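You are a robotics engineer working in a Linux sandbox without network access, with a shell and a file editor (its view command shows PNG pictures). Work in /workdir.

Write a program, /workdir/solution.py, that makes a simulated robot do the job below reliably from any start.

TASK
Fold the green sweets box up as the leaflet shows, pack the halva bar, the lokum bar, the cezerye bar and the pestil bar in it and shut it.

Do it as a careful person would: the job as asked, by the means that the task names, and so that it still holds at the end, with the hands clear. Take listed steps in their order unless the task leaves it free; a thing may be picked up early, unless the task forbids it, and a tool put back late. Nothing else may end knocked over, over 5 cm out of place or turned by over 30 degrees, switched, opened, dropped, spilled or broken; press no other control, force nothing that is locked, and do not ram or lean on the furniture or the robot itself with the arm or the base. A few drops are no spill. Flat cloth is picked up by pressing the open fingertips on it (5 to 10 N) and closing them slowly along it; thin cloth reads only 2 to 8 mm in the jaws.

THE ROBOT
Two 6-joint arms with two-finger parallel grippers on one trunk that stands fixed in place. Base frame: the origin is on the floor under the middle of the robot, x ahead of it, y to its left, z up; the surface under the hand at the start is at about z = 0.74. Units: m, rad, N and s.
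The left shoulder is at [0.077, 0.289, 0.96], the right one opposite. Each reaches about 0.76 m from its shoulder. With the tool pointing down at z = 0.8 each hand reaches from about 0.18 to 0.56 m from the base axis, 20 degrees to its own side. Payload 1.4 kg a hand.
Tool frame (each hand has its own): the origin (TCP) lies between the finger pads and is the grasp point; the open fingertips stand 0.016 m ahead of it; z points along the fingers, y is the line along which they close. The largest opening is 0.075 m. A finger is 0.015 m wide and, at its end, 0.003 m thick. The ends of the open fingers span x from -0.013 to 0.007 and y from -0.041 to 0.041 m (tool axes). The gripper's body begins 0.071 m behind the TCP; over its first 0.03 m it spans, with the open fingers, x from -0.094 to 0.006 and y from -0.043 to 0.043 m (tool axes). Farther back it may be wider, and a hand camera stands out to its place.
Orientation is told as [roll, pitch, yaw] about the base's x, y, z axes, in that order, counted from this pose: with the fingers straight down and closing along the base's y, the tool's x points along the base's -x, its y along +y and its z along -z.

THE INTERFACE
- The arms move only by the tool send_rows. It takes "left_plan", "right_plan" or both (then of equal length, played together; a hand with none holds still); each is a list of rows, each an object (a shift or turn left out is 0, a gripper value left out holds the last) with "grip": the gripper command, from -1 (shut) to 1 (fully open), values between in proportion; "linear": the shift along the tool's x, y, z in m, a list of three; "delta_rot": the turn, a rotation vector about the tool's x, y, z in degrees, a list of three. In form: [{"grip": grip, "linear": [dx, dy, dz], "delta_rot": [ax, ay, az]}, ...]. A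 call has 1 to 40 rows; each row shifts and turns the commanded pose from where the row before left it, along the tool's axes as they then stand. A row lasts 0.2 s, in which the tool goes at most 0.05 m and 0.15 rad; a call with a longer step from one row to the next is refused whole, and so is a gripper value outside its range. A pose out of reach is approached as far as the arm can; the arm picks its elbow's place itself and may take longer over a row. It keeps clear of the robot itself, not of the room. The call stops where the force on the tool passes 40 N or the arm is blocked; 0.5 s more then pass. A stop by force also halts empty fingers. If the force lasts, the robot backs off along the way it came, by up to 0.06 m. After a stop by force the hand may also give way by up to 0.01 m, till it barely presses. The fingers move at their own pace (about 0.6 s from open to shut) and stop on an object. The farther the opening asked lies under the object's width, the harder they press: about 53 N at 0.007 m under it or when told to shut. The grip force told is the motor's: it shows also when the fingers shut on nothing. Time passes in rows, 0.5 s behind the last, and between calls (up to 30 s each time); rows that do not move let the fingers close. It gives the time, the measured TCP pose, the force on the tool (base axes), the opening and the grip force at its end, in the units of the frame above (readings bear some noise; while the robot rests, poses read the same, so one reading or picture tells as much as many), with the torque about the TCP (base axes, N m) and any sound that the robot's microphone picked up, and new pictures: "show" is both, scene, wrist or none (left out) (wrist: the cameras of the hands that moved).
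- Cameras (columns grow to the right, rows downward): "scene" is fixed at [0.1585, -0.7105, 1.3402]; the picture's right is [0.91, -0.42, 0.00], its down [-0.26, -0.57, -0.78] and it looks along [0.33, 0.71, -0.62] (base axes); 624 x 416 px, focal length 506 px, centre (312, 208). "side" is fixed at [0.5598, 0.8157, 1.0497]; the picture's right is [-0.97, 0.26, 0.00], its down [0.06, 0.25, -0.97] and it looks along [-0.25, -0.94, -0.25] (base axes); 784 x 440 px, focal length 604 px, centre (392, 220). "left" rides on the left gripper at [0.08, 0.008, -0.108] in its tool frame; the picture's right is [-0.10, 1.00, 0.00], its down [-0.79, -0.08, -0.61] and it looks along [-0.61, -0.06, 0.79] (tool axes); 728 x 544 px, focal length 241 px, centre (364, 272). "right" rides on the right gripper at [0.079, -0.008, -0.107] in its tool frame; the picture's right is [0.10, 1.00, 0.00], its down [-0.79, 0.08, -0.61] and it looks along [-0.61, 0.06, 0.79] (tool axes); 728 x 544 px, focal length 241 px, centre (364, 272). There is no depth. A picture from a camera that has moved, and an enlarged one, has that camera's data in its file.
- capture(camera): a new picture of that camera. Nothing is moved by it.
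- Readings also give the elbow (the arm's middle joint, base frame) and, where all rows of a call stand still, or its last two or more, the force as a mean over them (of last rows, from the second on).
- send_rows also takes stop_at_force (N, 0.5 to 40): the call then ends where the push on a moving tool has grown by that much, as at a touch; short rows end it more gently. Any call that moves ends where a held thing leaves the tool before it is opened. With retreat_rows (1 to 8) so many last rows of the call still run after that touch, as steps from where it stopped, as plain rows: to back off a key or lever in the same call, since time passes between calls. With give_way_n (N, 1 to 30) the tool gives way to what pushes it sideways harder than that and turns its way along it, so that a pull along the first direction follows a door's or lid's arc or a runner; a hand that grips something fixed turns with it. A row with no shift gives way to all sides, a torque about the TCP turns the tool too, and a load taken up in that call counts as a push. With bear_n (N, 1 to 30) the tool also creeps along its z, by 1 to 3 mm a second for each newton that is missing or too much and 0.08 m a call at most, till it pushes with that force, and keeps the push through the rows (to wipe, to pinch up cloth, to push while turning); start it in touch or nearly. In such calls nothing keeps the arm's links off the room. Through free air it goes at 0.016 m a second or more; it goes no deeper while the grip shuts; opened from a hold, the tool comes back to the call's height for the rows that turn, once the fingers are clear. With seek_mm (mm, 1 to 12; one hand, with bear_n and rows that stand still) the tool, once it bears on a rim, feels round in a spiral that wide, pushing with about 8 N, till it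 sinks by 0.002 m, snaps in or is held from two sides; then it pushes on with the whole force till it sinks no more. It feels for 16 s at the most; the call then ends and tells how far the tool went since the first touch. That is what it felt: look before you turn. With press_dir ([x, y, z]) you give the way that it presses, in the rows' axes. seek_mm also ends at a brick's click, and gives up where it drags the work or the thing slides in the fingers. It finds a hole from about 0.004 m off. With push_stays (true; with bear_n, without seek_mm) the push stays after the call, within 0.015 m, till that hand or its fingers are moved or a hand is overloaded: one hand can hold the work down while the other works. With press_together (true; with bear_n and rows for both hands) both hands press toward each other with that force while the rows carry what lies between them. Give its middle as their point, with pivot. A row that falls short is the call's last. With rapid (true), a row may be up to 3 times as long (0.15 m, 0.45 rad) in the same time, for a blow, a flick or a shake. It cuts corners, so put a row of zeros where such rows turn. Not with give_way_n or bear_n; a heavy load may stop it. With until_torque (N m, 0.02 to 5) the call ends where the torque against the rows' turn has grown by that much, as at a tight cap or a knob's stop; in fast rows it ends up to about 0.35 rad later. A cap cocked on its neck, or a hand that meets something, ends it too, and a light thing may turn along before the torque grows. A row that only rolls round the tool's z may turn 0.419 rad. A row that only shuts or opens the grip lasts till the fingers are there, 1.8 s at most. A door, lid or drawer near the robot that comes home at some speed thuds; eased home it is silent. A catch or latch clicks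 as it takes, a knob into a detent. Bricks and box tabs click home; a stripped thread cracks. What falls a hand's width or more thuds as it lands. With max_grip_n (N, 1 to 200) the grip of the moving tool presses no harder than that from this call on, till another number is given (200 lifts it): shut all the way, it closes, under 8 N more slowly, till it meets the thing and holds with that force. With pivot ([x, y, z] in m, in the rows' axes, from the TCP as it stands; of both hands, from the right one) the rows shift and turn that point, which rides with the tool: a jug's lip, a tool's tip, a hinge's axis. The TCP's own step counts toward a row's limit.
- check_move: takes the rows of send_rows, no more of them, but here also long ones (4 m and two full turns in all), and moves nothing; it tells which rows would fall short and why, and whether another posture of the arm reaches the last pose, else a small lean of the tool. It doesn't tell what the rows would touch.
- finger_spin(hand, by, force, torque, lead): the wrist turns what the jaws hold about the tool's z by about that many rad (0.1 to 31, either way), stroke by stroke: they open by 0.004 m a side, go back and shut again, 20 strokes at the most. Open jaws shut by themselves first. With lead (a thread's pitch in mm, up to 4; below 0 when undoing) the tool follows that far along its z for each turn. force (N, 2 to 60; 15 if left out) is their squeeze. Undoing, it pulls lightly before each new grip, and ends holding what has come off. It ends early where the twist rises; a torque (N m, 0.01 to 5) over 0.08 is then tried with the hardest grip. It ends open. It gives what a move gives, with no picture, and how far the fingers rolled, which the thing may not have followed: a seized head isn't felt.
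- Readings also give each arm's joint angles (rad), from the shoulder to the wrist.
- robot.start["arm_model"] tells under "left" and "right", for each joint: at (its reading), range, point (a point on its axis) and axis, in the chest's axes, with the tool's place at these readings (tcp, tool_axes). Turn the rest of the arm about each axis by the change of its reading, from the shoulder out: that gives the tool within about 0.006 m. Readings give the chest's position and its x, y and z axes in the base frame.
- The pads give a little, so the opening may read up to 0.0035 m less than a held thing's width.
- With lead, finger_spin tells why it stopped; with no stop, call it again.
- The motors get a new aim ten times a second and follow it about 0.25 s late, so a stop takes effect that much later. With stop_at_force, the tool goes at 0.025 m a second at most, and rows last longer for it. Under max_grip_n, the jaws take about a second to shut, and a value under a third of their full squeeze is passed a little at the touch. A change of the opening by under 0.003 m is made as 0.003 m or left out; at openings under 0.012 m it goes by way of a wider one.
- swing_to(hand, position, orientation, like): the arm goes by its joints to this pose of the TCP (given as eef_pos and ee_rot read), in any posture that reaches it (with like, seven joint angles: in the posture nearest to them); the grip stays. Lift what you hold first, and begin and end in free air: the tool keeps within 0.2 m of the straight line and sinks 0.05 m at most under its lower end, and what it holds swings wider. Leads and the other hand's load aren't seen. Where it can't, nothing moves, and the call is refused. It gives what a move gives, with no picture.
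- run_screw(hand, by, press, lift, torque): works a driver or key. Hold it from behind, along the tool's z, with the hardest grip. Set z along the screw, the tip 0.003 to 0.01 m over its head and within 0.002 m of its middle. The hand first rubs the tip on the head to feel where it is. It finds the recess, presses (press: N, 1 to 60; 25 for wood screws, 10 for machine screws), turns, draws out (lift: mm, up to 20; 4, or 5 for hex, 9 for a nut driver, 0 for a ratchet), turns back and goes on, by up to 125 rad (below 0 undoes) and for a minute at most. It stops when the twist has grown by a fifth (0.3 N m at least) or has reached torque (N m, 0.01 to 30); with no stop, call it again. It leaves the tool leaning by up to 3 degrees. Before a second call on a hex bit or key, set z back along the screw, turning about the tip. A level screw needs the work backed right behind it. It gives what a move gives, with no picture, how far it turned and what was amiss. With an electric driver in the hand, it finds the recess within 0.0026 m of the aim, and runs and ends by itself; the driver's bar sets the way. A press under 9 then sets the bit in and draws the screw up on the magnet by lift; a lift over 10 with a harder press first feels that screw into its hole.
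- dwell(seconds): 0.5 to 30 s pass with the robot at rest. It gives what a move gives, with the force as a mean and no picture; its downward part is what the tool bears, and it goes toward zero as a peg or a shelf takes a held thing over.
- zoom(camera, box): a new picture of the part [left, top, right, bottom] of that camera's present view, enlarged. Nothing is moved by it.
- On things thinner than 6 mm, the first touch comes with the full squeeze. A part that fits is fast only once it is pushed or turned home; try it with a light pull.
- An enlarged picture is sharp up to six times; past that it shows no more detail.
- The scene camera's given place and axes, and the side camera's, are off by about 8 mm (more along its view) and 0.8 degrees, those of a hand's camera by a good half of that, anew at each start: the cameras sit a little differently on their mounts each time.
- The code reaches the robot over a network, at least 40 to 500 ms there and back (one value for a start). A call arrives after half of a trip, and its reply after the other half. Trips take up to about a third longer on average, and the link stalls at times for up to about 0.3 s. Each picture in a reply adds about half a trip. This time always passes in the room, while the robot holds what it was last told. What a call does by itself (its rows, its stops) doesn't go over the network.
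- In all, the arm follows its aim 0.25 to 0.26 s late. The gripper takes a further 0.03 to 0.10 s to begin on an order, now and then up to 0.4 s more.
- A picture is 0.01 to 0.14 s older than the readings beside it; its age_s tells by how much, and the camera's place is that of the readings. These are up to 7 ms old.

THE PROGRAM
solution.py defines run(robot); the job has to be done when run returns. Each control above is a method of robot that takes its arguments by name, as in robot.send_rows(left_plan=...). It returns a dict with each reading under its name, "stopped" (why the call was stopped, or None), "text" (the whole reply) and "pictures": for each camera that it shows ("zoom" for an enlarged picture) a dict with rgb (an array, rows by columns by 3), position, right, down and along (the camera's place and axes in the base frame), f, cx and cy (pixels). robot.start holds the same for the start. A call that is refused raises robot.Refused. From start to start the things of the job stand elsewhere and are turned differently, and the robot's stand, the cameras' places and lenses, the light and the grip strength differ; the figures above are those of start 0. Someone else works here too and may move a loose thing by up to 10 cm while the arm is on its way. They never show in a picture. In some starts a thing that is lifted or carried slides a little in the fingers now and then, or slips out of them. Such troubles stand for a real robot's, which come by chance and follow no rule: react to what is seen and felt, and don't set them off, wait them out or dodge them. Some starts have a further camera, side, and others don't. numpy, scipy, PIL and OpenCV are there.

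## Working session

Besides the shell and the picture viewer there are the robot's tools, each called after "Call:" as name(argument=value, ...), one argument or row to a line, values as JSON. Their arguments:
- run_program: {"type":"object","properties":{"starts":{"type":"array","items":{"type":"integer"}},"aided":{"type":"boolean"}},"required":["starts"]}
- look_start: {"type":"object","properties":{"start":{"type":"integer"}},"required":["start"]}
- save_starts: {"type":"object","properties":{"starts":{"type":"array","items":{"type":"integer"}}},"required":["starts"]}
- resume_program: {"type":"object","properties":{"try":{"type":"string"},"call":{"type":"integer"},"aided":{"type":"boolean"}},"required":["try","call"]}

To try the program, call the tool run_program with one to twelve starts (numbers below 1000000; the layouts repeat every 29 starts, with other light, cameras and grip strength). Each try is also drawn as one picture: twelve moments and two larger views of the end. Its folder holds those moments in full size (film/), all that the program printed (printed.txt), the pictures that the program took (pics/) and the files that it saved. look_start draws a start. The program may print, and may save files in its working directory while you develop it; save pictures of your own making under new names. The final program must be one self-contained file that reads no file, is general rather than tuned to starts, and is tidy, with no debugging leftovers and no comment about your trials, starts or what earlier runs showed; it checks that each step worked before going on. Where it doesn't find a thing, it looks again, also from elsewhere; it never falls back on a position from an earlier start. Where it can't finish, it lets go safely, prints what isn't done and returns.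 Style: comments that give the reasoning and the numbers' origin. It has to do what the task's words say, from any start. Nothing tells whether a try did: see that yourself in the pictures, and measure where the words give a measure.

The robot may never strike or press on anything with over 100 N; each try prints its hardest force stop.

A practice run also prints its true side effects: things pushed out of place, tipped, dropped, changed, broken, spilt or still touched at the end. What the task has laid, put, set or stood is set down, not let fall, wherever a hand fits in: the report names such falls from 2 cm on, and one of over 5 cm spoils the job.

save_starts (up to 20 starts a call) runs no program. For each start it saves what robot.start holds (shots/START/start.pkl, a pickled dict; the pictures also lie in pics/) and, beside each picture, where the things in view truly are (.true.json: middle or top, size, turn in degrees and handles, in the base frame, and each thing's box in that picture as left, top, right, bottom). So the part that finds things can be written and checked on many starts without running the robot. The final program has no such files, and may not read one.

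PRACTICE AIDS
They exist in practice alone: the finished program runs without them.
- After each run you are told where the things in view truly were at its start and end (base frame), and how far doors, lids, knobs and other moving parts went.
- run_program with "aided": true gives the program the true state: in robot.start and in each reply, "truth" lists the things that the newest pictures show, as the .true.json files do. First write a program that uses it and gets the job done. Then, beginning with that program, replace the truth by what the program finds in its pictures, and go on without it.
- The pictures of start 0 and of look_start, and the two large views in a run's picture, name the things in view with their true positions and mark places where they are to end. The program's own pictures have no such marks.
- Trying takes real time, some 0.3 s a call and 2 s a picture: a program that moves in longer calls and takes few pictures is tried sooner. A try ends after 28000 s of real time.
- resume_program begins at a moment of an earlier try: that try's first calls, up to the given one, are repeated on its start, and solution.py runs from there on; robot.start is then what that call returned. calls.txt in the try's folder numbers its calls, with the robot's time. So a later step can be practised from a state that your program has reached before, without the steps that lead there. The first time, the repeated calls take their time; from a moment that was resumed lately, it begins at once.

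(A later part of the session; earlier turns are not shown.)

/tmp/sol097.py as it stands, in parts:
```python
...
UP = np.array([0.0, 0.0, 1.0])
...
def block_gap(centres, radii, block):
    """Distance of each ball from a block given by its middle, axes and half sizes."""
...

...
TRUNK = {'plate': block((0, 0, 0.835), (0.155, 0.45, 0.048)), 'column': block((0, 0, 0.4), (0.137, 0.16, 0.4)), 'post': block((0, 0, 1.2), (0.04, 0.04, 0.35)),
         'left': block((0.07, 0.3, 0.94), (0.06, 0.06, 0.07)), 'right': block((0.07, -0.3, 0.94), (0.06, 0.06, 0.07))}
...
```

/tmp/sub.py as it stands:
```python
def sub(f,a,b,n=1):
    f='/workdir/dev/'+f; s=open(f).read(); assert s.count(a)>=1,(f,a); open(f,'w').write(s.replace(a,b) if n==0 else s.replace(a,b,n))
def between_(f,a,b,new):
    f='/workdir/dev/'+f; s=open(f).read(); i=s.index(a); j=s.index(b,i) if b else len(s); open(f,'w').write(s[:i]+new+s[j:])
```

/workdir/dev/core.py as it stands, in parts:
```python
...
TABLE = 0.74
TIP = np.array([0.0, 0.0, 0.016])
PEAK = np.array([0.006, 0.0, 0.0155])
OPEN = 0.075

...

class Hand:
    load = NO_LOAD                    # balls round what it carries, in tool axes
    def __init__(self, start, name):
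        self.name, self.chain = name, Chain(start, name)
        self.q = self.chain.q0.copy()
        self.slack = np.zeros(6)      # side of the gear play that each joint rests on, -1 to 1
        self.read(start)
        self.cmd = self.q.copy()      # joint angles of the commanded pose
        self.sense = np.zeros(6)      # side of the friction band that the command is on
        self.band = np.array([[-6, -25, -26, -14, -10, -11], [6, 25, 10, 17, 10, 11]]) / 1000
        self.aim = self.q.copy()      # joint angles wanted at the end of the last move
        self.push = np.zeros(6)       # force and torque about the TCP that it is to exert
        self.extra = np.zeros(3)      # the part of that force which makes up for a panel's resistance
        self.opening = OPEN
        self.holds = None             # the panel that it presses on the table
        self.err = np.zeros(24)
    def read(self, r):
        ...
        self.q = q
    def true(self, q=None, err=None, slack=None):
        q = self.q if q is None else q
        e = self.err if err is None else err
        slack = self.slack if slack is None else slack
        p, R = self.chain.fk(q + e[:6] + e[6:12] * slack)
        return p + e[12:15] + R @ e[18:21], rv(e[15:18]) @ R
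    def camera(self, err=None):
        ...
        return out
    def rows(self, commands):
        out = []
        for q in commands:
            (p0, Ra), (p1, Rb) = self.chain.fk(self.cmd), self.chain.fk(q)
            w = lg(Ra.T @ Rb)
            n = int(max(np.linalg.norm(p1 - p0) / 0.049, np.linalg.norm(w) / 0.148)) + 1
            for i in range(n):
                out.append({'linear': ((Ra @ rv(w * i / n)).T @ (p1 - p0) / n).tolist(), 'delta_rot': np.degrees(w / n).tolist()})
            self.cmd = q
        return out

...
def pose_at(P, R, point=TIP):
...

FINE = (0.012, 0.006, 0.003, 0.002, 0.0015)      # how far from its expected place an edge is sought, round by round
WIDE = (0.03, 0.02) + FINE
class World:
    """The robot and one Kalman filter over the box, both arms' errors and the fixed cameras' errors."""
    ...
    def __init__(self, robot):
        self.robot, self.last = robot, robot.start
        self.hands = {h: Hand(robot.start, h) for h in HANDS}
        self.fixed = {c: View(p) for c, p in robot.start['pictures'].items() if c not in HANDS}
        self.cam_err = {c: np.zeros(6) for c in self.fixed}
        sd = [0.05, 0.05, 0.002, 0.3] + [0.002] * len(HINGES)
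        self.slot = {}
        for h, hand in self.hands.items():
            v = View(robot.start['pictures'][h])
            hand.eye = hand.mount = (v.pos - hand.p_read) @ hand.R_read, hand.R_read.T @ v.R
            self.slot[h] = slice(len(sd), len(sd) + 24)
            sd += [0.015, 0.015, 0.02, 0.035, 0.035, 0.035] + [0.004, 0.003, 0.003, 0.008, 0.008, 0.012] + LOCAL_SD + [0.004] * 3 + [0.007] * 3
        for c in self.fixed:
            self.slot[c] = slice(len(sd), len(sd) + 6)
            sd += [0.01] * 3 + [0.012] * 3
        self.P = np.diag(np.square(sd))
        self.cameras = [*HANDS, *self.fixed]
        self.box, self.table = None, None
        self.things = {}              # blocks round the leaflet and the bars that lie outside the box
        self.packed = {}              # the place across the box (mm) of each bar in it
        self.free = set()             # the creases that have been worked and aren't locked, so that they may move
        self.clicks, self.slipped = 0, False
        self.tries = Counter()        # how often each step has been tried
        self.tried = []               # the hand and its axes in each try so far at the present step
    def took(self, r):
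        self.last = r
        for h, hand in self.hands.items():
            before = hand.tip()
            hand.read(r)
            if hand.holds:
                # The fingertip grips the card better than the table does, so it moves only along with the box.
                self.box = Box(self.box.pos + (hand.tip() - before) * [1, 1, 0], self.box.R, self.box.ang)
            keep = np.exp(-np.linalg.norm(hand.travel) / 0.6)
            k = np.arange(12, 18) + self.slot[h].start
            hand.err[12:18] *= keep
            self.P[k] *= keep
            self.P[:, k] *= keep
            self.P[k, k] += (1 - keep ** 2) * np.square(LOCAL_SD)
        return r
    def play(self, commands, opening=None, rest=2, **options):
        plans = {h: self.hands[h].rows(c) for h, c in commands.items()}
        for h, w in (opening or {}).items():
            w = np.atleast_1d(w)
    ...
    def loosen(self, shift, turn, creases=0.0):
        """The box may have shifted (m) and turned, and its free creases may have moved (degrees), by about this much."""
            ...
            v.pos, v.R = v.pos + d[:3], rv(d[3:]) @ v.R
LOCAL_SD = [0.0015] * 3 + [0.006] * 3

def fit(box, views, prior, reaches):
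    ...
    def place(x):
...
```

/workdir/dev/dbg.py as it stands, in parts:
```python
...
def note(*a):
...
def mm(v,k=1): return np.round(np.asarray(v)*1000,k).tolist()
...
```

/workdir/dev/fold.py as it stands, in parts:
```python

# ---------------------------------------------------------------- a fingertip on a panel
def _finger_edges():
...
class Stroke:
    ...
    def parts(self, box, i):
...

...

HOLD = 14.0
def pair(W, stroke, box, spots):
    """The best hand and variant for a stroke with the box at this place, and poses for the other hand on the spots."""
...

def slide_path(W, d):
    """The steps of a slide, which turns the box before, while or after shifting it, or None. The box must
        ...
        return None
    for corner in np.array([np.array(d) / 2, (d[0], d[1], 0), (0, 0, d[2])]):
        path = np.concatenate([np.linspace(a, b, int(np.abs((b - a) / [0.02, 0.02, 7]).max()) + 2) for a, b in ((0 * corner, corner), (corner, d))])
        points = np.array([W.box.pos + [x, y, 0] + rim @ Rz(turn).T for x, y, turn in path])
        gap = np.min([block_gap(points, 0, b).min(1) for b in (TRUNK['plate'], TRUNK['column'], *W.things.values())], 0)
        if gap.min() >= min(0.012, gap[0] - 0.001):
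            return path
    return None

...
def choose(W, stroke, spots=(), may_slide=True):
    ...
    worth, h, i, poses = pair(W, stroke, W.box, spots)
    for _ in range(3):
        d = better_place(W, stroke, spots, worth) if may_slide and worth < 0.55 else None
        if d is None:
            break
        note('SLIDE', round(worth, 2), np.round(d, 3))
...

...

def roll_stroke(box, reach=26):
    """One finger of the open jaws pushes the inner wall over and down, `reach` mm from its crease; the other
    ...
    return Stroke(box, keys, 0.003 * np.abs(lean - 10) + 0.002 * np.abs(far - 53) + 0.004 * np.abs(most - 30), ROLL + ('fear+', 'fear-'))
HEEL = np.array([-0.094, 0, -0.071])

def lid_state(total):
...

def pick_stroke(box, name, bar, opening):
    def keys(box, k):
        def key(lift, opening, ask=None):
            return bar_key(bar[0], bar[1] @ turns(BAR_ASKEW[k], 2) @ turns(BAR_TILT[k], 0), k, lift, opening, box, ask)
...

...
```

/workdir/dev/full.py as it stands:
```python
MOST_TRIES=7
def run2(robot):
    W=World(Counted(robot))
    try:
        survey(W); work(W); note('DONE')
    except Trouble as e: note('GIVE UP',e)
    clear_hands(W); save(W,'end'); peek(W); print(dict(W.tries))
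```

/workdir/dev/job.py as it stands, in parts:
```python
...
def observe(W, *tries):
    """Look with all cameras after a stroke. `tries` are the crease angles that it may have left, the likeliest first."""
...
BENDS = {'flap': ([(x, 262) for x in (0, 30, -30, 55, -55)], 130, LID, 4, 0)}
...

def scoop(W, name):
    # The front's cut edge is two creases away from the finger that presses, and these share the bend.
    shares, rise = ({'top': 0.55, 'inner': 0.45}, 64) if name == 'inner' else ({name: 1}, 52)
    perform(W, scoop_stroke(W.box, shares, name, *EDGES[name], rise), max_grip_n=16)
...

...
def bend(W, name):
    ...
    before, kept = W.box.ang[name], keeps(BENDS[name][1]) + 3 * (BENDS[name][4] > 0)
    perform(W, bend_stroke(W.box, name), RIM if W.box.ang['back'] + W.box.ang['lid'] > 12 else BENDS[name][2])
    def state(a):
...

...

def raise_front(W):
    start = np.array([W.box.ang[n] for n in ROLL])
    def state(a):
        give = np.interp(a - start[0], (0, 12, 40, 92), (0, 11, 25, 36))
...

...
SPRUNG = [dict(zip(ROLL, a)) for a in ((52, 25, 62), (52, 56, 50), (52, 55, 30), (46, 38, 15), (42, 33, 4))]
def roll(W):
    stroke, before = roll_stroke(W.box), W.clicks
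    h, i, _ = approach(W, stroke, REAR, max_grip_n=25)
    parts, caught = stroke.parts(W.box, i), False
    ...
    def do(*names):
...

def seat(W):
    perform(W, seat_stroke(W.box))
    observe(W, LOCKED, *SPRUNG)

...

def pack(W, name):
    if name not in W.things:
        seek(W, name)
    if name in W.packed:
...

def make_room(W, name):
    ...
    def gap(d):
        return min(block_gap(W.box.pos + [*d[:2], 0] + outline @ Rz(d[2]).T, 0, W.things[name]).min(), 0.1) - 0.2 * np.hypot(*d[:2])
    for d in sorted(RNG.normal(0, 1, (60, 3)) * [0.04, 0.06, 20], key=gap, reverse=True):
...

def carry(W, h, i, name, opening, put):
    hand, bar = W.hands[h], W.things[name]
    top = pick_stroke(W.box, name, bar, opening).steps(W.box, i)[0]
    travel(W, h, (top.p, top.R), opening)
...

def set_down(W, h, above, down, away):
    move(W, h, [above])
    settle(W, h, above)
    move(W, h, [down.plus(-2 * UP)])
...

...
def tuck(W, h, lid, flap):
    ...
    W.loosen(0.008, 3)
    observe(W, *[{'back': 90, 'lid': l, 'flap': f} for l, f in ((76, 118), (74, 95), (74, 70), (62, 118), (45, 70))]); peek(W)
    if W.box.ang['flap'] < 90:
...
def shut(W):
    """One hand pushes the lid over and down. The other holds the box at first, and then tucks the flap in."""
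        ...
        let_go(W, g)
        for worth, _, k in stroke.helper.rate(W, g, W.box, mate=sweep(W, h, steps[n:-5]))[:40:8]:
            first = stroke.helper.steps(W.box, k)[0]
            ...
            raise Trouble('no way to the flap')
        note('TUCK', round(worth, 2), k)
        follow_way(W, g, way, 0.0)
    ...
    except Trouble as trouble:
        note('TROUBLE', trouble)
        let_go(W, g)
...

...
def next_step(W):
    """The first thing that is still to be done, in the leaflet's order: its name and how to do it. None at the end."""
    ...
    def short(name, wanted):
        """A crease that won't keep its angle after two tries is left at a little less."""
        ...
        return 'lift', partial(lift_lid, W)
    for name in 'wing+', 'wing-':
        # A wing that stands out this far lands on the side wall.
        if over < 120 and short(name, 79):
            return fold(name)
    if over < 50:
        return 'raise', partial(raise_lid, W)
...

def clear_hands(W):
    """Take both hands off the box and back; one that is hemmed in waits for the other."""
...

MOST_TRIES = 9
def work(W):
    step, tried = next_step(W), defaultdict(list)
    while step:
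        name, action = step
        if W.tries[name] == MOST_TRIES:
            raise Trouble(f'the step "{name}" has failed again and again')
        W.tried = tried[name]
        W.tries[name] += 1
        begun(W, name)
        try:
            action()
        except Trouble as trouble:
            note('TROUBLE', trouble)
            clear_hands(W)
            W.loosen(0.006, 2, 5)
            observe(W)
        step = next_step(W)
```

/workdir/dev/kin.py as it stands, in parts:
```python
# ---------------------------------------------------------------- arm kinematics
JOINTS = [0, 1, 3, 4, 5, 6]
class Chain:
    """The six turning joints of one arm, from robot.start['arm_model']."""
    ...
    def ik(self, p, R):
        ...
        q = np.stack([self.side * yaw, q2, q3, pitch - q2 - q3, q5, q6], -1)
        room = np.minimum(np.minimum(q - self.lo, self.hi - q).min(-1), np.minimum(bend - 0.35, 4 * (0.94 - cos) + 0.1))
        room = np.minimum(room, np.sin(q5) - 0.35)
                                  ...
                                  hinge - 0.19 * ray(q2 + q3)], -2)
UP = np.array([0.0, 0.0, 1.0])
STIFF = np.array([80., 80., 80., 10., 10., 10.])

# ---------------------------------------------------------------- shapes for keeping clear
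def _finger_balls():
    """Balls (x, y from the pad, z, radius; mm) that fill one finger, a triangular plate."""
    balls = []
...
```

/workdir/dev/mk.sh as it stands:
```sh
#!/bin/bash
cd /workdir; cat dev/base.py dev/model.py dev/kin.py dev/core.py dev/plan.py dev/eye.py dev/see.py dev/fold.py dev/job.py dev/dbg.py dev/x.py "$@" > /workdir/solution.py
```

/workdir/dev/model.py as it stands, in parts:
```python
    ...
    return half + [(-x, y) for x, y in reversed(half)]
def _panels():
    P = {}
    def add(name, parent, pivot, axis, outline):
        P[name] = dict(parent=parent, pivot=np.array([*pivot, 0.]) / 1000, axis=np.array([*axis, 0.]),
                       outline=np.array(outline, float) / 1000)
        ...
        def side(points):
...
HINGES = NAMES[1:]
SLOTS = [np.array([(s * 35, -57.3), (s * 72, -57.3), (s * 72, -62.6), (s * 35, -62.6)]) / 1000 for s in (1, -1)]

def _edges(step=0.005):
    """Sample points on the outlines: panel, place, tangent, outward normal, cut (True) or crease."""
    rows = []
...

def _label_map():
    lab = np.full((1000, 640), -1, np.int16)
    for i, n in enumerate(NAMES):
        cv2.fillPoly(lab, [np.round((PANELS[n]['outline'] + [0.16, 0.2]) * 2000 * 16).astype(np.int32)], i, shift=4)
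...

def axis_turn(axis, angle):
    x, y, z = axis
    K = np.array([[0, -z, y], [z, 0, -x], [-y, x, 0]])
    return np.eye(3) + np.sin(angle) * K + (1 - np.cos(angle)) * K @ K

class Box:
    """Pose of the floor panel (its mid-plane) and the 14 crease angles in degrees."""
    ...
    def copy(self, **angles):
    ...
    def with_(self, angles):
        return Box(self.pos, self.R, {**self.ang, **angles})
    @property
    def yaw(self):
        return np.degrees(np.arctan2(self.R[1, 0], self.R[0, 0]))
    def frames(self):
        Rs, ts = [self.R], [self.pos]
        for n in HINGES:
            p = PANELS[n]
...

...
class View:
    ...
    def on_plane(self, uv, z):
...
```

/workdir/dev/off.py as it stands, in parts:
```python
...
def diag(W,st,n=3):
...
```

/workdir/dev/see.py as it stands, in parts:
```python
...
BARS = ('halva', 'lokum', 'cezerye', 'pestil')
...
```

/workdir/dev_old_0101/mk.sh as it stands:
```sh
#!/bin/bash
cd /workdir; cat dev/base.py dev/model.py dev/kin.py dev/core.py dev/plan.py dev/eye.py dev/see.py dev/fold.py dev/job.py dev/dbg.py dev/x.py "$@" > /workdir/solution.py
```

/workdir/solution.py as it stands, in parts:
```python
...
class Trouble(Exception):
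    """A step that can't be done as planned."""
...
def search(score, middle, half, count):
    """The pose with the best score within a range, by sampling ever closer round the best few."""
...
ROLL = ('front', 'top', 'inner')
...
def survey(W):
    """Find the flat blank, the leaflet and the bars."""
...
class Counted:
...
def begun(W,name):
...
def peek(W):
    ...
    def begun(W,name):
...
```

```bash
cd /workdir; cut -c1-150 runs/103_start108/log.txt | tail -16; python3 dev/tr2.py 103_start108 668 700 r front,top,inner | cut -c1-100
```

```text
look 635 l 148/172 off [3.0, -12.0, -1.0] -1 top 15/1 inner 31/45
look 638 r 178/205 off [1.0, -11.0, -1.0] -2 top 14/1 inner 31/45
STOP stopped in row 2 (right hand): the held thing left the tool; the comma [[-0.8, 2.1, 3.1], [-0.8, -0.3, 0.5]]
STOP stopped in row 3 (right hand): the held thing left the tool; the comma [[-0.1, 1.8, 2.3], [0.5, -0.2, 0.9]]
   pinch 11.5
   lean 10.6
   press 17.4
   drag 9.0
SOUND 686 ['heard: click, click']
   press 17.9
   rise 70.0
   leave 70.0
CLICKS 2
look 697 lrss 500/710 off [2.0, -11.0, -1.0] -2 side+ 85/89 side- 86/89
  now [369.0, -44.0] 0 front 90 top 90 inner 92 side+ 85 fear+ 90 bear+ 91 side- 86 fear- 90 bear- 91
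GIVE UP enough
668 -50,-68,24 -50,-55,24 lag -3,-1,-6 P 0,0,0 w13 g21 | 91 36 130 off 0,-10 
669 -51,-68,24 -51,-56,23 lag -2,-2,-6 P 0,0,0 w12 g20 | 91 43 128 off -1,-10 
670 -51,-68,23 -51,-57,23 lag -3,-1,-5 P 0,0,0 w12 g14 | 91 46 126 off -1,-10 
671 -52,-68,22 -52,-56,22 lag -1,-2,-4 P 0,0,0 w12 g12 | 91 48 126 off 0,-10 
672 -53,-68,23 -53,-57,22 lag -1,-2,-4 P 0,0,0 w11 g10 | 91 49 125 off 0,-10 
673 -53,-68,21 -53,-57,21 lag 0,-1,-5 P 0,0,-4 w11 g10 | 91 50 124 off 0,-10 
674 -53,-68,20 -53,-58,19 lag 0,-1,-6 P 0,0,-9 w11 g10 | 91 53 123 off 0,-10 
675 -52,-74,20 -51,-56,19 lag -2,1,-9 P 0,0,-3 w18 g0 | 90 54 120 off 0,-10 
676 -53,-73,19 -53,-56,17 lag 0,1,-8 P 0,0,-12 w17 g0 | 90 54 120 off 0,-10 
677 -56,-74,13 -56,-57,12 lag 3,2,-3 P 0,0,-24 w17 g0 | 89 70 104 off 0,-10 
678 -57,-74,12 -57,-57,11 lag 3,2,-2 P 0,0,-27 w17 g0 | 89 70 104 off 0,-10 
679 -57,-74,12 -57,-57,10 lag 4,2,-1 P 0,0,-31 w17 g0 | 89 70 104 off 0,-11 
680 -53,-73,17 -53,-56,16 lag 0,0,-7 P 0,0,-12 w17 g0 | 89 70 104 off 0,-11 
681 -53,-69,18 -53,-60,17 lag 0,1,-7 P 0,0,-12 w9 g30 | 90 68 112 off 0,-10 
682 -53,-69,18 -53,-60,17 lag 0,1,-7 P 0,0,-12 w9 g30 | 90 68 112 off 0,-10 
683 -53,-69,17 -53,-60,17 lag 0,1,-6 P 0,0,-14 w9 g30 | 90 68 112 off 0,-10 
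684 -53,-68,15 -54,-60,15 lag 0,0,-5 P 0,0,-20 w9 g29 | 90 68 112 off 0,-10 
685 -55,-69,14 -55,-60,13 lag 2,0,-3 P 0,0,-24 w9 g29 | 90 68 112 off 0,-10 
686 -55,-76,13 -55,-58,12 lag 2,4,-2 P 0,0,-24 w18 g0 | 91 84 97 off -1,-10 
687 -57,-77,11 -57,-59,10 lag 4,4,-1 P 0,0,-27 w18 g0 | 90 86 94 off -1,-10 
688 -57,-77,11 -57,-59,9 lag 4,4,0 P 0,0,-31 w18 g0 | 90 89 92 off -1,-10 
689 -54,-76,16 -54,-58,15 lag 0,3,-6 P 0,0,-12 w18 g0 | 90 89 91 off -1,-10 
690 -52,-76,19 -52,-58,17 lag -1,3,-8 P 0,0,-2 w18 g0 | 89 88 91 off -1,-10 
691 -47,-76,16 -48,-55,15 lag -6,2,-4 P 0,0,0 w21 g0 | 89 88 91 off -1,-10 
692 -48,-89,17 -48,-44,13 lag -6,2,-3 P 0,0,0 w45 g0 | 90 88 91 off -1,-10 
693 -49,-99,26 -48,-29,22 lag -4,1,-2 P 0,0,0 w70 g0 | 89 87 92 off 0,-10 
694 -47,-96,45 -47,-26,42 lag -6,-2,1 P 0,0,0 w70 g0 | 89 87 92 off 0,-10 
695 -49,-95,65 -49,-25,62 lag -5,2,2 P 0,0,0 w70 g0 | 89 87 92 off 0,-10 
696 -49,-91,83 -49,-21,82 lag -4,3,2 P 0,0,0 w70 g0 | 89 87 92 off 0,-10 z -3,0,-10
```

```bash
cd /workdir; cat > /tmp/ed.py <<'E'
exec(open('/tmp/sub.py').read())
sub('job.py',"""        for _ in range(3):
            if W.clicks == before:
                do('drag', 'press')
""","""        # A hard pinch drags the tabs farther, a light one lets them sink sooner.
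        for parts['drag'][0].grip in 22, 14, 18:
            if W.clicks == before:
                do('drag', 'press')
""")
sub('job.py',"""        for parts['drag'][0].grip in 22, 14, 18:
            if W.clicks == before:
""","""        for grip in 22, 14, 18:
            if W.clicks == before:
                for key in parts['drag']:
                    key.grip = grip
""")
# slides keep clear of each thing, seen from above
sub('fold.py',"""        gap = np.min([block_gap(points, 0, b).min(1) for b in (TRUNK['plate'], TRUNK['column'], *W.things.values())], 0)
        if gap.min() >= min(0.012, gap[0] - 0.001):
""","""        gaps = np.array([block_gap(points, 0, b).min(1) for b in blocks])
        if np.all(gaps.min(1) >= np.minimum(0.012, gaps[:, 0] - 0.001)):
""")
sub('fold.py',"""    for corner in np.array([np.array(d) / 2""","""    blocks = [TRUNK['plate'], TRUNK['column']] + [tall(b) if name in BARS else b for name, b in W.things.items()]
    for corner in np.array([np.array(d) / 2""")
sub('fold.py',"def slide_path(W, d):",'''def tall(bar):
    """A bar's block drawn out upward and downward, so that a gap to it is the one seen from above."""
    return bar[0], bar[1], bar[2] + UP

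def slide_path(W, d):''')
sub('job.py',"0, W.things[name]).min(), 0.1)","0, tall(W.things[name])).min(), 0.1)")
sub('job.py',"RIM if W.box.ang['back'] + W.box.ang['lid'] > 12 else BENDS[name][2])","BENDS[name][2])")
between_('job.py',"    for name in 'wing+', 'wing-':\n        # A wing that stands","    if over < 50:","")
E
python3 /tmp/ed.py; grep -n "pose_at\|on_plane\|rpy_of\|\.copy(\*\*\|box\.copy(\|def copy\|\.sample(\|PEAK\b\|lid_state\|Ry(\|Rx(" dev/{base,model,kin,core,plan,eye,see,fold,job}.py | cut -c1-140; python3 -m pyflakes --version; python3 -m black --version; cat dev/{base,model,kin,core,plan,eye,see,fold,job}.py | awk '{ if (length($0)>140) n++; if (length($0)>160) m++ } END {print NR, n, m}'
```

```text
dev/base.py:10:def rpy_of(R): return Rot.from_matrix(R@R0).as_euler('xyz')
dev/base.py:14:def Ry(d): return rv([0,np.radians(d),0])
dev/base.py:15:def Rx(d): return rv([np.radians(d),0,0])
dev/model.py:75:    def copy(self, **angles):
dev/model.py:133:    def on_plane(self, uv, z):
dev/model.py:187:    F = (view.sample(uv) + view.sample(uv + tan) + view.sample(uv - tan)) / 3
dev/core.py:5:PEAK = np.array([0.006, 0.0, 0.0155])
dev/core.py:88:        return p + R @ (PEAK + Q @ (self.eye[0] - PEAK)), R @ Q @ self.eye[1]
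dev/core.py:155:def pose_at(P, R, point=TIP):
dev/see.py:109:        return level(np.array(points), 0) @ Rx(60).T + [0, 0, 0.003]
dev/see.py:120:    R = Rz(yaw) @ Rx(60)
dev/fold.py:366:    return Rz(out) @ Ry(-tilt) @ turns(side, 0) @ turns(flip, 2) @ R0
dev/fold.py:435:        bare = box.copy(**dict.fromkeys((*ROLL, 'fear+', 'fear-'), 0))
dev/fold.py:439:            tips = np.array([box.at(n, *(Rx(tilt) @ (0, w / 2, z - 45))[1:] + (-68.1, 45)) for n in x[k]])
dev/fold.py:467:def lid_state(total):
dev/fold.py:478:            b = Box(box.pos, box.R, {**upright.ang, **lid_state(a)})
dev/fold.py:482:        rest = keeps(lid_state(rise)['back']) + keeps(lid_state(rise)['lid']) + 4
2267 45 15
python3.13: No module named pyflakes
python3.13: No module named black
```

```bash
cd /workdir; cat > dev/base.py <<'E'
"""Fold the green sweets box, pack the four bars in it and shut it.

The leaflet's order: both sides up, the four ears in, the front wall up, its top and the inner wall rolled over
until the tabs click, the lid's flap and wings up, (the bars go in here), the lid over, and its flap tucked in.

The box is a model of 15 stiff panels on 14 creases. Its outline is fitted to the pictures after each stroke,
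together with the errors of the arms and cameras, so the hands are placed as their own cameras see the box.
The next step always follows from the fitted state: one that has not worked is done again, from another side.
Each stroke is worked out in many variants, and the one with the most room for both arms is taken; where there
is none, the box is first slid to a better place.

Lengths are in m and angles in degrees, unless a comment says otherwise; places on the box are in mm.
"""
import copy
import itertools
import re
from collections import Counter, defaultdict
from functools import partial
from types import SimpleNamespace

import cv2
import numpy as np
from scipy.sparse.csgraph import dijkstra
from scipy.spatial.transform import Rotation

RNG = np.random.default_rng(0)

# ---------------------------------------------------------------- rotations
UP = np.array([0.0, 0.0, 1.0])
R0 = np.diag([-1.0, 1.0, -1.0])     # the tool's axes at roll, pitch and yaw zero

def rot_of(rpy):
    return Rotation.from_euler('xyz', rpy).as_matrix() @ R0

def rv(v):
    """Rotation vectors (rad) to matrices."""
    return Rotation.from_rotvec(v).as_matrix()

def lg(R):
    """Matrices to rotation vectors (rad)."""
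    return Rotation.from_matrix(R).as_rotvec()

def Rx(angle):
    return rv([np.radians(angle), 0, 0])

def Ry(angle):
    return rv([0, np.radians(angle), 0])

def Rz(angle):
    return rv([0, 0, np.radians(angle)])

def apply(R, v):
    """Each matrix times its vector."""
    return (R @ np.asarray(v)[..., None])[..., 0]

E
sed -i '1i import time, pickle\nRot=Rotation' dev/dbg.py
sed -i 's/\bRot\.from/Rotation.from/g' dev/model.py dev/kin.py
cat > /tmp/ed.py <<'E'
exec(open('/tmp/sub.py').read())
sub('model.py',"def _panels():\n",'''def _panels():
    """Each panel's parent, crease and outline. The outlines are in the flat blank's axes (mm, y toward the lid, 0 in
    the floor's middle), as measured in pictures of the blank from above."""
''')
sub('model.py',"SLOTS = [","# The two slots in the floor that take the inner wall's tabs.\nSLOTS = [")
sub('model.py',"Sample points on the outlines: panel, place, tangent, outward normal, cut (True) or crease.","Sample points on the outlines: panel, place, tangent, outward normal, and the panel across the crease (-1: a cut).")
sub('model.py',"def _label_map():\n",'def _label_map():\n    """The panel at each point of the flat blank, in cells of 0.5 mm."""\n')
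sub('model.py',"def axis_turn(axis, angle):\n",'def axis_turn(axis, angle):\n    """Rodrigues\' formula, for one unit axis and (arrays of) angles in rad."""\n')
sub('model.py',"""    def copy(self, **angles):
        return Box(self.pos, self.R, {**self.ang, **angles})
""","")
sub('model.py',"    def frames(self):\n",'    def frames(self):\n        """For each panel, the turn and shift that take it from the flat blank to its place in the base frame."""\n')
between_('model.py',"    def on_plane(","    @property\n    def feat","")
sub('fold.py',"box.copy(**dict.fromkeys((*ROLL, 'fear+', 'fear-'), 0))","box.with_(dict.fromkeys((*ROLL, 'fear+', 'fear-'), 0))")
between_('core.py',"def pose_at(","FINE = ","")
sub('kin.py',"JOINTS = [0, 1, 3, 4, 5, 6]\n","JOINTS = [0, 1, 3, 4, 5, 6]     # the third of the seven readings is no joint\nSTIFF = np.array([80.0, 80.0, 80.0, 10.0, 10.0, 10.0])      # N m per rad: the torque read over the joint's lag under load\n")
sub('kin.py',"UP = np.array([0.0, 0.0, 1.0])\nSTIFF = np.array([80., 80., 80., 10., 10., 10.])\n","")
sub('kin.py',"# ---------------------------------------------------------------- shapes for keeping clear\n","# ---------------------------------------------------------------- shapes for keeping clear\n# The gripper's sizes are those of the robot's description; the rest is measured in pictures of the robot.\n")
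sub('kin.py',"        room = np.minimum(np.minimum(q","        # The elbow and the wrist keep 0.35 rad from their singular postures.\n        room = np.minimum(np.minimum(q")
sub('core.py',"TIP = np.array([0.0, 0.0, 0.016])\nPEAK = np.array([0.006, 0.0, 0.0155])\n","TIP = np.array([0.0, 0.0, 0.016])         # the fingertips, in tool axes\nPEAK = np.array([0.006, 0.0, 0.0155])     # their corner nearest to the hand's camera\n")
sub('core.py',"class Hand:\n",'''class Hand:
    """One arm. Its true pose differs from the read one by `err`: six joint offsets, six gear plays, a shift and a turn
    that change with posture, the fingertips' offset and the camera's turn on its mount."""
''')
sub('core.py',"        self.band = np.array([[-6,","        # How far each joint's command leads it, going down and going up (rad): friction and sag, refined by `learn`.\n        self.band = np.array([[-6,")
sub('core.py',"    def rows(self, commands):\n",'    def rows(self, commands):\n        """Rows for send_rows, each within its limits of 0.05 m and 0.15 rad."""\n')
sub('core.py',"    def true(self, q=None, err=None, slack=None):\n",'    def true(self, q=None, err=None, slack=None):\n        """The hand\'s true pose at these joint readings."""\n')
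sub('core.py',"        sd = [0.05, 0.05, 0.002, 0.3]","        # The errors' spreads (m, rad) are those of the robot's description: some mm, 2 to 6 degrees for the arms, 0.8 for a camera.\n        sd = [0.05, 0.05, 0.002, 0.3]")
sub('core.py',"    def took(self, r):\n",'    def took(self, r):\n        """Take in a reply\'s readings. What is known of an arm\'s local error fades as it moves."""\n')
sub('core.py',"    def play(self, commands, opening=None, rest=2, **options):\n",'    def play(self, commands, opening=None, rest=2, **options):\n        """Send joint commands and jaw openings, 40 rows a call. False if the robot stopped or fell short."""\n')
sub('core.py',"LOCAL_SD = [0.0015] * 3 + [0.006] * 3\n","")
sub('core.py',"FINE = (0.012","LOCAL_SD = [0.0015] * 3 + [0.006] * 3            # the part of an arm's error that changes with posture (m, rad)\nFINE = (0.012")
sub('fold.py',"HOLD = 14.0\ndef pair","HOLD = 14.0     # N: with this the table's friction takes the few newtons with which the other hand pushes\ndef pair")
sub('fold.py',"HEEL = np.array([-0.094, 0, -0.071])\n","")
sub('fold.py',"def roll_stroke(","HEEL = np.array([-0.094, 0, -0.071])      # the far edge of the gripper's body, in tool axes\ndef roll_stroke(")
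sub('fold.py',"def pick_stroke(box, name, bar, opening):\n",'def pick_stroke(box, name, bar, opening):\n    """Take a bar off the table across its width."""\n')
sub('job.py',"def carry(W, h, i, name, opening, put):\n",'def carry(W, h, i, name, opening, put):\n    """Pick a bar up and set it down by the stroke `put`; if there is no way to that, it goes back where it was."""\n')
sub('job.py',"def pack(W, name):\n",'def pack(W, name):\n    """Take a bar to a free place in the box, or to a place on the table from which that is easier."""\n')
sub('job.py',"def roll(W):\n",'def roll(W):\n    """Roll the inner wall over the front ears and press it down until its tabs click."""\n')
sub('job.py',"def seat(W):\n",'def seat(W):\n    """Press once more on a double wall that is rolled but has not clicked at both ends."""\n')
sub('job.py',"def raise_front(W):\n",'def raise_front(W):\n    """Push the front wall upright by the inner wall, whose creases give a little meanwhile."""\n')
sub('job.py',"def set_down(W, h, above, down, away):\n",'def set_down(W, h, above, down, away):\n    """The jaws open only when the bar bears on the floor with 2 N."""\n')
sub('job.py',"def scoop(W, name):\n",'def scoop(W, name):\n    """Lift the edge of a panel that lies flat, so that a fingertip can get under it."""\n')
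between_('job.py',"MOST_TRIES = 9",None,'''MOST_TRIES = 9
def work(W):
    """Do step after step until the pictures show the job done."""
    step, tried = next_step(W), defaultdict(list)
    while step:
        name, action = step
        if W.tries[name] == MOST_TRIES:
            raise Trouble(f'the step "{name}" has failed again and again')
        W.tried = tried[name]
        W.tries[name] += 1
        begun(W, name)
        try:
            action()
        except Trouble as trouble:
            note('TROUBLE', trouble)
            clear_hands(W)
            W.loosen(0.006, 2, 5)
            observe(W)
        step = next_step(W)

def left_to_do(W):
    folded = min(W.box.ang[n] for n in ROLL) > 75
    return ['fold the box'] * (not folded) + [f'pack the {name} bar' for name in BARS if name not in W.packed] + ['shut the lid']

def run(robot):
    W = World(robot)
    try:
        survey(W)
        work(W)
        print('The box is folded, packed and shut.')
    except (Trouble, robot.Refused) as trouble:
        print(f'Stopped: {trouble}. Not done: {", ".join(left_to_do(W))}.')
    finally:
        clear_hands(W)
''')
E
python3 /tmp/ed.py
cat > dev/build.py <<'E'
import re,ast,sys
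src=''.join(open(f'/workdir/dev/{n}.py').read().rstrip('\n')+'\n\n' for n in 'base model kin core plan eye see fold job'.split())
src=src.replace('; peek(W)','')
src=src.replace("begun(W, name)","print(f'{W.last[\"t\"]:5.0f} s: {name}, try {W.tries[name]}')").replace("note('TROUBLE', trouble)","print(f'         {trouble}')")
L=[l for l in src.split('\n') if not re.match(r'\s*(if .*: )?(note|looked)\(',l)]
# blank lines as in PEP 8
tree=ast.parse('\n'.join(L)); want={}
def start(n):
    i=min([n.lineno]+[d.lineno for d in getattr(n,'decorator_list',[])])-1
    while L[i-1].lstrip().startswith('#'): i-=1
    return i
D=(ast.FunctionDef,ast.ClassDef)
def walk(node,top):
    body=getattr(node,'body',[])
    if isinstance(body,list):
        for a,b in zip(body,body[1:]):
            if isinstance(a,D) or isinstance(b,D):
                if top: want[start(b)]=2
                elif isinstance(node,ast.ClassDef): want[start(b)]=1
    for c in ast.iter_child_nodes(node): walk(c,False)
walk(tree,True)
out=[]
for i,l in enumerate(L):
    n=2 if l.startswith('# ------') else want.get(i)
    if n:
        while out and not out[-1].strip(): out.pop()
        out+=['']*n
    out.append(l.rstrip())
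src='\n'.join(out).rstrip()+'\n'
tree=ast.parse(src)
assert not re.search(r'\b(note|mm|peek|pickle|truth|open)\(',src)
# names that are defined but never used
names=[n.id for n in ast.walk(tree) if isinstance(n,ast.Name) and isinstance(n.ctx,ast.Load)]+[n.attr for n in ast.walk(tree) if isinstance(n,ast.Attribute) and isinstance(n.ctx,ast.Load)]
print('unused:',sorted({n.name for n in ast.walk(tree) if isinstance(n,D) and n.name not in names}|{n.id for n in ast.walk(tree) if isinstance(n,ast.Name) and n.id not in names}|{n.attr for n in ast.walk(tree) if isinstance(n,ast.Attribute) and n.attr not in names}))
for f in ast.walk(tree):
    if isinstance(f,ast.FunctionDef):
        used={n.id for n in ast.walk(f) if isinstance(n,ast.Name) and isinstance(n.ctx,ast.Load)}
        bad=({n.id for n in ast.walk(f) if isinstance(n,ast.Name)}|{a.arg for a in f.args.args})-used-{'_','self'}
        if bad: print('  in',f.name,bad)
open('/workdir/solution.py','w').write(src); print(len(src.split('\n')),'lines')
E
python3 dev/build.py; python3 -c "import solution"; grep -n "print(" solution.py; awk 'length($0)>150 {print NR": "length($0)}' solution.py | wc -l
```

```text
unused: ['_', '__init__', 'run']
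  in shut {'worth'}
2567 lines
2448:        print(f'         {trouble}')
2541:        print(f'{W.last["t"]:5.0f} s: {name}, try {W.tries[name]}')
2545:            print(f'         {trouble}')
2562:        print('The box is folded, packed and shut.')
2564:        print(f'Stopped: {trouble}. Not done: {", ".join(left_to_do(W))}.')
25
```

```bash
cd /workdir; cat > /tmp/ed.py <<'E'
exec(open('/tmp/sub.py').read())
sub('job.py',"for worth, _, k in stroke.helper","for _, _, k in stroke.helper")
sub('job.py',"note('TUCK', round(worth, 2), k)","note('TUCK', k)")
E
python3 /tmp/ed.py; dev/mk.sh dev/full.py; python3 -c "import solution"; rm -f log.txt trace.pkl; python3 dev/build.py; cp solution.py final_a.py
```

```text
unused: ['_', '__init__', 'run']
2567 lines
```

Call:
run_program(
  starts=[1019,1020,1021,1022,1023,1024,1025,1026,1027,1028,1029,1030],
)

```text
start 1019: the program ran to its end; ended at 2506 s after 1436 calls; force stops 0; side effects: none; picture: runs/104_start1019/film.png
truly, at the start (base frame, m): green sweets box middle [0.32, 0.022, 0.741], turned 20.0 degrees; halva bar middle [0.332, 0.346, 0.749], turned -179.0 degrees; green sweets box inside top [0.319, 0.024, 0.743], turned 20.0 degrees; lokum bar middle [0.516, 0.29, 0.749], turned 154.0 degrees; cezerye bar middle [0.223, -0.355, 0.749], turned -102.0 degrees; pestil bar middle [0.42, -0.276, 0.749], turned 19.0 degrees; green sweets box back wall middle [0.289, 0.106, 0.741], turned to -0.0 degrees (shut 90.0, open 0.0); green sweets box wall top middle [0.36, -0.086, 0.741], turned to -0.0 degrees (shut 90.0, open 0.0); green sweets box front wall middle [0.351, -0.061, 0.741], turned to -0.0 degrees (shut 90.0, open 0.0); green sweets box inner wall middle [0.368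, -0.109, 0.741], turned to 0.0 degrees (shut 90.0, open 0.0); green sweets box lid middle [0.259, 0.185, 0.741], turned to -0.0 degrees (shut 90.0, open 0.0); green sweets box left front ear middle [0.24, -0.105, 0.741], turned to -0.0 degrees (shut 90.0, open 0.0); green sweets box right back ear middle [0.4, 0.147, 0.741], turned to 0.0 degrees (shut 90.0, open 0.0); green sweets box right lid wing middle [0.36, 0.225, 0.741], turned to 0.0 degrees (shut 90.0, open 0.0); green sweets box left back ear middle [0.177, 0.064, 0.741], turned to 0.0 degrees (shut 90.0, open 0.0); green sweets box left side middle [0.208, -0.019, 0.741], turned to 0.0 degrees (shut 90.0, open 0.0)
truly, at the end (base frame, m): green sweets box middle [0.365, 0.026, 0.741], turned -2.0 degrees; green sweets box inside top [0.365, 0.028, 0.743], turned -2.0 degrees; pestil bar middle [0.305, 0.032, 0.752], turned 86.0 degrees; green sweets box left back ear middle [0.297, 0.092, 0.764], turned to 89.4 degrees (shut 90.0, open 0.0); green sweets box back wall middle [0.368, 0.094, 0.764], turned to 87.3 degrees (shut 90.0, open 0.0); green sweets box wall top middle [0.363, -0.037, 0.787], turned to 89.4 degrees (shut 90.0, open 0.0); green sweets box front wall middle [0.363, -0.04, 0.764], turned to 89.3 degrees (shut 90.0, open 0.0); green sweets box inner wall middle [0.363, -0.033, 0.764], turned to 89.7 degrees (shut 90.0, open 0.0); green sweets box lid flap middle [0.363, -0.029, 0.765], turned to 85.4 degrees (shut 90.0, open 0.0); green sweets box left lid wing middle [0.274, 0.035, 0.768], turned to 90.0 degrees (shut 90.0, open 0.0); green sweets box right front ear middle [0.431, -0.04, 0.764], turned to 89.6 degrees (shut 90.0, open 0.0); green sweets box lid middle [0.366,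 0.033, 0.785], turned to 94.2 degrees (shut 90.0, open 0.0); green sweets box left side middle [0.269, 0.03, 0.764], turned to 89.6 degrees (shut 90.0, open 0.0); green sweets box right lid wing middle [0.456, 0.028, 0.768], turned to 93.4 degrees (shut 90.0, open 0.0); green sweets box right side middle [0.462, 0.023, 0.764], turned to 89.6 degrees (shut 90.0, open 0.0); leaflet middle [0.645, -0.001, 0.873], turned -78.0 degrees
truly, parts that move: green sweets box back wall turns from 90 (shut) to 0 (open) degrees: -0 at the start, -0.7 to 90.6 on the way, 87.3 at the end; green sweets box wall top turns from 90 (shut) to 0 (open) degrees: -0 at the start, -0 to 91.4 on the way, 89.4 at the end; green sweets box front wall turns from 90 (shut) to 0 (open) degrees: -0 at the start, -0.1 to 90.7 on the way, 89.3 at the end; green sweets box inner wall turns from 90 (shut) to 0 (open) degrees: 0 at the start, -0.1 to 128.2 on the way, 89.7 at the end; green sweets box lid turns from 90 (shut) to 0 (open) degrees: -0 at the start, -0.3 to 94.3 on the way, 94.2 at the end; green sweets box left front ear turns from 90 (shut) to 0 (open) degrees: -0 at the start, -33.2 to 154 on the way, 89.6 at the end; green sweets box right back ear turns from 90 (shut) to 0 (open) degrees: 0 at the start, -48 to 153.9 on the way, 89.5 at the end; green sweets box right lid wing turns from 90 (shut) to 0 (open) degrees: 0 at the start, 0 to 165.7 on the way, 93.4 at the end
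   15 s: side+ edge, try 1
   54 s: side+, try 1
  147 s: side- edge, try 1
  216 s: side-, try 1
  334 s: side-, try 2
  448 s: fear+, try 1
  520 s: side-, try 3
  601 s: side-, try 4
  751 s: fear-, try 1
  806 s: bear+, try 1
  878 s: bear-, try 1
  954 s: side+ upright, try 1
  986 s: side- upright, try 1
 1010 s: inner edge, try 1
 1046 s: front, try 1
 1118 s: roll, try 1
 1242 s: flap edge, try 1
 1280 s: flap, try 1
 1353 s: wing+ edge, try 1
 1392 s: flap, try 2
 1448 s: wing+, try 1
 1527 s: wing- edge, try 1
 1567 s: wing-, try 1
 1695 s: wing-, try 2
 1765 s: halva, try 1
 1843 s: lokum, try 1
 1915 s: cezerye, try 1
         the cezerye bar is not in the jaws
 1965 s: cezerye, try 2
 2040 s: cezerye, try 3
 2117 s: pestil, try 1
 2185 s: lift, try 1
 2287 s: raise, try 1
 2366 s: shut, try 1
The box is folded, packed and shut.

start 1020: the program ran to its end; ended at 2894 s after 1791 calls; force stops 0; side effects: none; picture: runs/104_start1020/film.png
truly, at the start (base frame, m): green sweets box middle [0.353, -0.021, 0.741], turned -15.0 degrees; halva bar middle [0.312, 0.33, 0.749], turned -23.0 degrees; green sweets box inside top [0.354, -0.019, 0.743], turned -15.0 degrees; lokum bar middle [0.47, 0.328, 0.749], turned 60.0 degrees; cezerye bar middle [0.215, -0.354, 0.749], turned 161.0 degrees; pestil bar middle [0.436, -0.33, 0.749], turned -132.0 degrees; green sweets box left back ear middle [0.261, 0.095, 0.741], turned to 0.0 degrees (shut 90.0, open 0.0); green sweets box back wall middle [0.376, 0.066, 0.741], turned to -0.0 degrees (shut 90.0, open 0.0); green sweets box left lid wing middle [0.293, 0.177, 0.741], turned to 0.0 degrees (shut 90.0, open 0.0); green sweets box lid middle [0.397, 0.147, 0.741], turned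 to -0.0 degrees (shut 90.0, open 0.0); green sweets box left side middle [0.238, 0.01, 0.741], turned to 0.0 degrees (shut 90.0, open 0.0); green sweets box left front ear middle [0.215, -0.079, 0.741], turned to -0.0 degrees (shut 90.0, open 0.0); green sweets box front wall middle [0.331, -0.107, 0.741], turned to -0.0 degrees (shut 90.0, open 0.0); green sweets box wall top middle [0.324, -0.132, 0.741], turned to -0.0 degrees (shut 90.0, open 0.0); green sweets box inner wall middle [0.317, -0.156, 0.741], turned to 0.0 degrees (shut 90.0, open 0.0); green sweets box lid flap middle [0.418, 0.224, 0.741], turned to 0.0 degrees (shut 90.0, open 0.0)
truly, at the end (base frame, m): green sweets box middle [0.39, 0.04, 0.741], turned -22.0 degrees; halva bar middle [0.444, 0.001, 0.752], turned -112.0 degrees; green sweets box inside top [0.39, 0.041, 0.743], turned -22.0 degrees; lokum bar middle [0.408, 0.025, 0.752], turned -113.0 degrees; cezerye bar middle [0.371, 0.042, 0.752], turned 67.0 degrees; pestil bar middle [0.326, 0.05, 0.752], turned -112.0 degrees; green sweets box left lid wing middle [0.328, 0.133, 0.834], turned to 87.7 degrees (shut 90.0, open 0.0); green sweets box left back ear middle [0.348, 0.126, 0.764], turned to 88.3 degrees (shut 90.0, open 0.0); green sweets box lid flap middle [0.409, 0.087, 0.908], turned to 26.7 degrees (shut 90.0, open 0.0); green sweets box lid middle [0.42, 0.113, 0.835], turned to 55.5 degrees (shut 90.0, open 0.0); green sweets box left side middle [0.3, 0.077, 0.764], turned to 89.8 degrees (shut 90.0, open 0.0); green sweets box back wall middle [0.421, 0.115, 0.759], turned to 49.6 degrees (shut 90.0, open 0.0); green sweets box wall top middle [0.365, -0.019, 0.787], turned to 88.4 degrees (shut 90.0, open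 0.0); green sweets box front wall middle [0.364, -0.022, 0.764], turned to 89.3 degrees (shut 90.0, open 0.0); green sweets box right front ear middle [0.428, -0.045, 0.764], turned to 89.6 degrees (shut 90.0, open 0.0); green sweets box inner wall middle [0.367, -0.015, 0.765], turned to 90.7 degrees (shut 90.0, open 0.0)
truly, parts that move: green sweets box left back ear turns from 90 (shut) to 0 (open) degrees: 0 at the start, -34.7 to 160.9 on the way, 88.3 at the end; green sweets box back wall turns from 90 (shut) to 0 (open) degrees: -0 at the start, -0.4 to 90.7 on the way, 49.6 at the end; green sweets box left lid wing turns from 90 (shut) to 0 (open) degrees: 0 at the start, 0 to 164.3 on the way, 87.7 at the end; green sweets box lid turns from 90 (shut) to 0 (open) degrees: -0 at the start, -0.5 to 101 on the way, 55.5 at the end; green sweets box left side turns from 90 (shut) to 0 (open) degrees: 0 at the start, 0 to 145.1 on the way, 89.8 at the end; green sweets box left front ear turns from 90 (shut) to 0 (open) degrees: -0 at the start, -34.7 to 154.4 on the way, 89.6 at the end; green sweets box front wall turns from 90 (shut) to 0 (open) degrees: -0 at the start, -0.1 to 90.7 on the way, 89.3 at the end; green sweets box wall top turns from 90 (shut) to 0 (open) degrees: -0 at the start, -0 to 92 on the way, 88.4 at the end
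   16 s: side+ edge, try 1
   58 s: side+, try 1
  146 s: side- edge, try 1
  180 s: side+, try 2
  249 s: side-, try 1
  366 s: fear+, try 1
  480 s: fear-, try 1
  599 s: bear+, try 1
  671 s: bear-, try 1
  742 s: side- upright, try 1
  776 s: inner edge, try 1
  805 s: front, try 1
  871 s: roll, try 1
  958 s: flap edge, try 1
         the box has moved
  981 s: flap edge, try 2
 1007 s: flap, try 1
 1077 s: wing+ edge, try 1
 1114 s: wing+, try 1
 1181 s: wing- edge, try 1
 1256 s: wing-, try 1
 1327 s: wing-, try 2
 1379 s: wing-, try 3
 1426 s: halva, try 1
 1493 s: lokum, try 1
 1561 s: cezerye, try 1
 1627 s: cezerye, try 2
 1694 s: pestil, try 1
 1749 s: lift, try 1
 1804 s: raise, try 1
 1874 s: shut, try 1
         the flap is outside
 1989 s: shut, try 2
         the flap has missed the box
 2088 s: shut, try 3
         the flap has missed the box
 2192 s: shut, try 4
 2315 s: shut, try 5
         the flap has missed the box
 2409 s: shut, try 6
         the flap has missed the box
 2532 s: shut, try 7
         the flap has missed the box
 2647 s: shut, try 8
         the flap has missed the box
 2770 s: shut, try 9
         the flap has missed the box
Stopped: the step "shut" has failed again and again. Not done: shut the lid.

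start 1021: the program ran to its end; ended at 1830 s after 1244 calls; force stops 0; side effects: none; picture: runs/104_start1021/film.png
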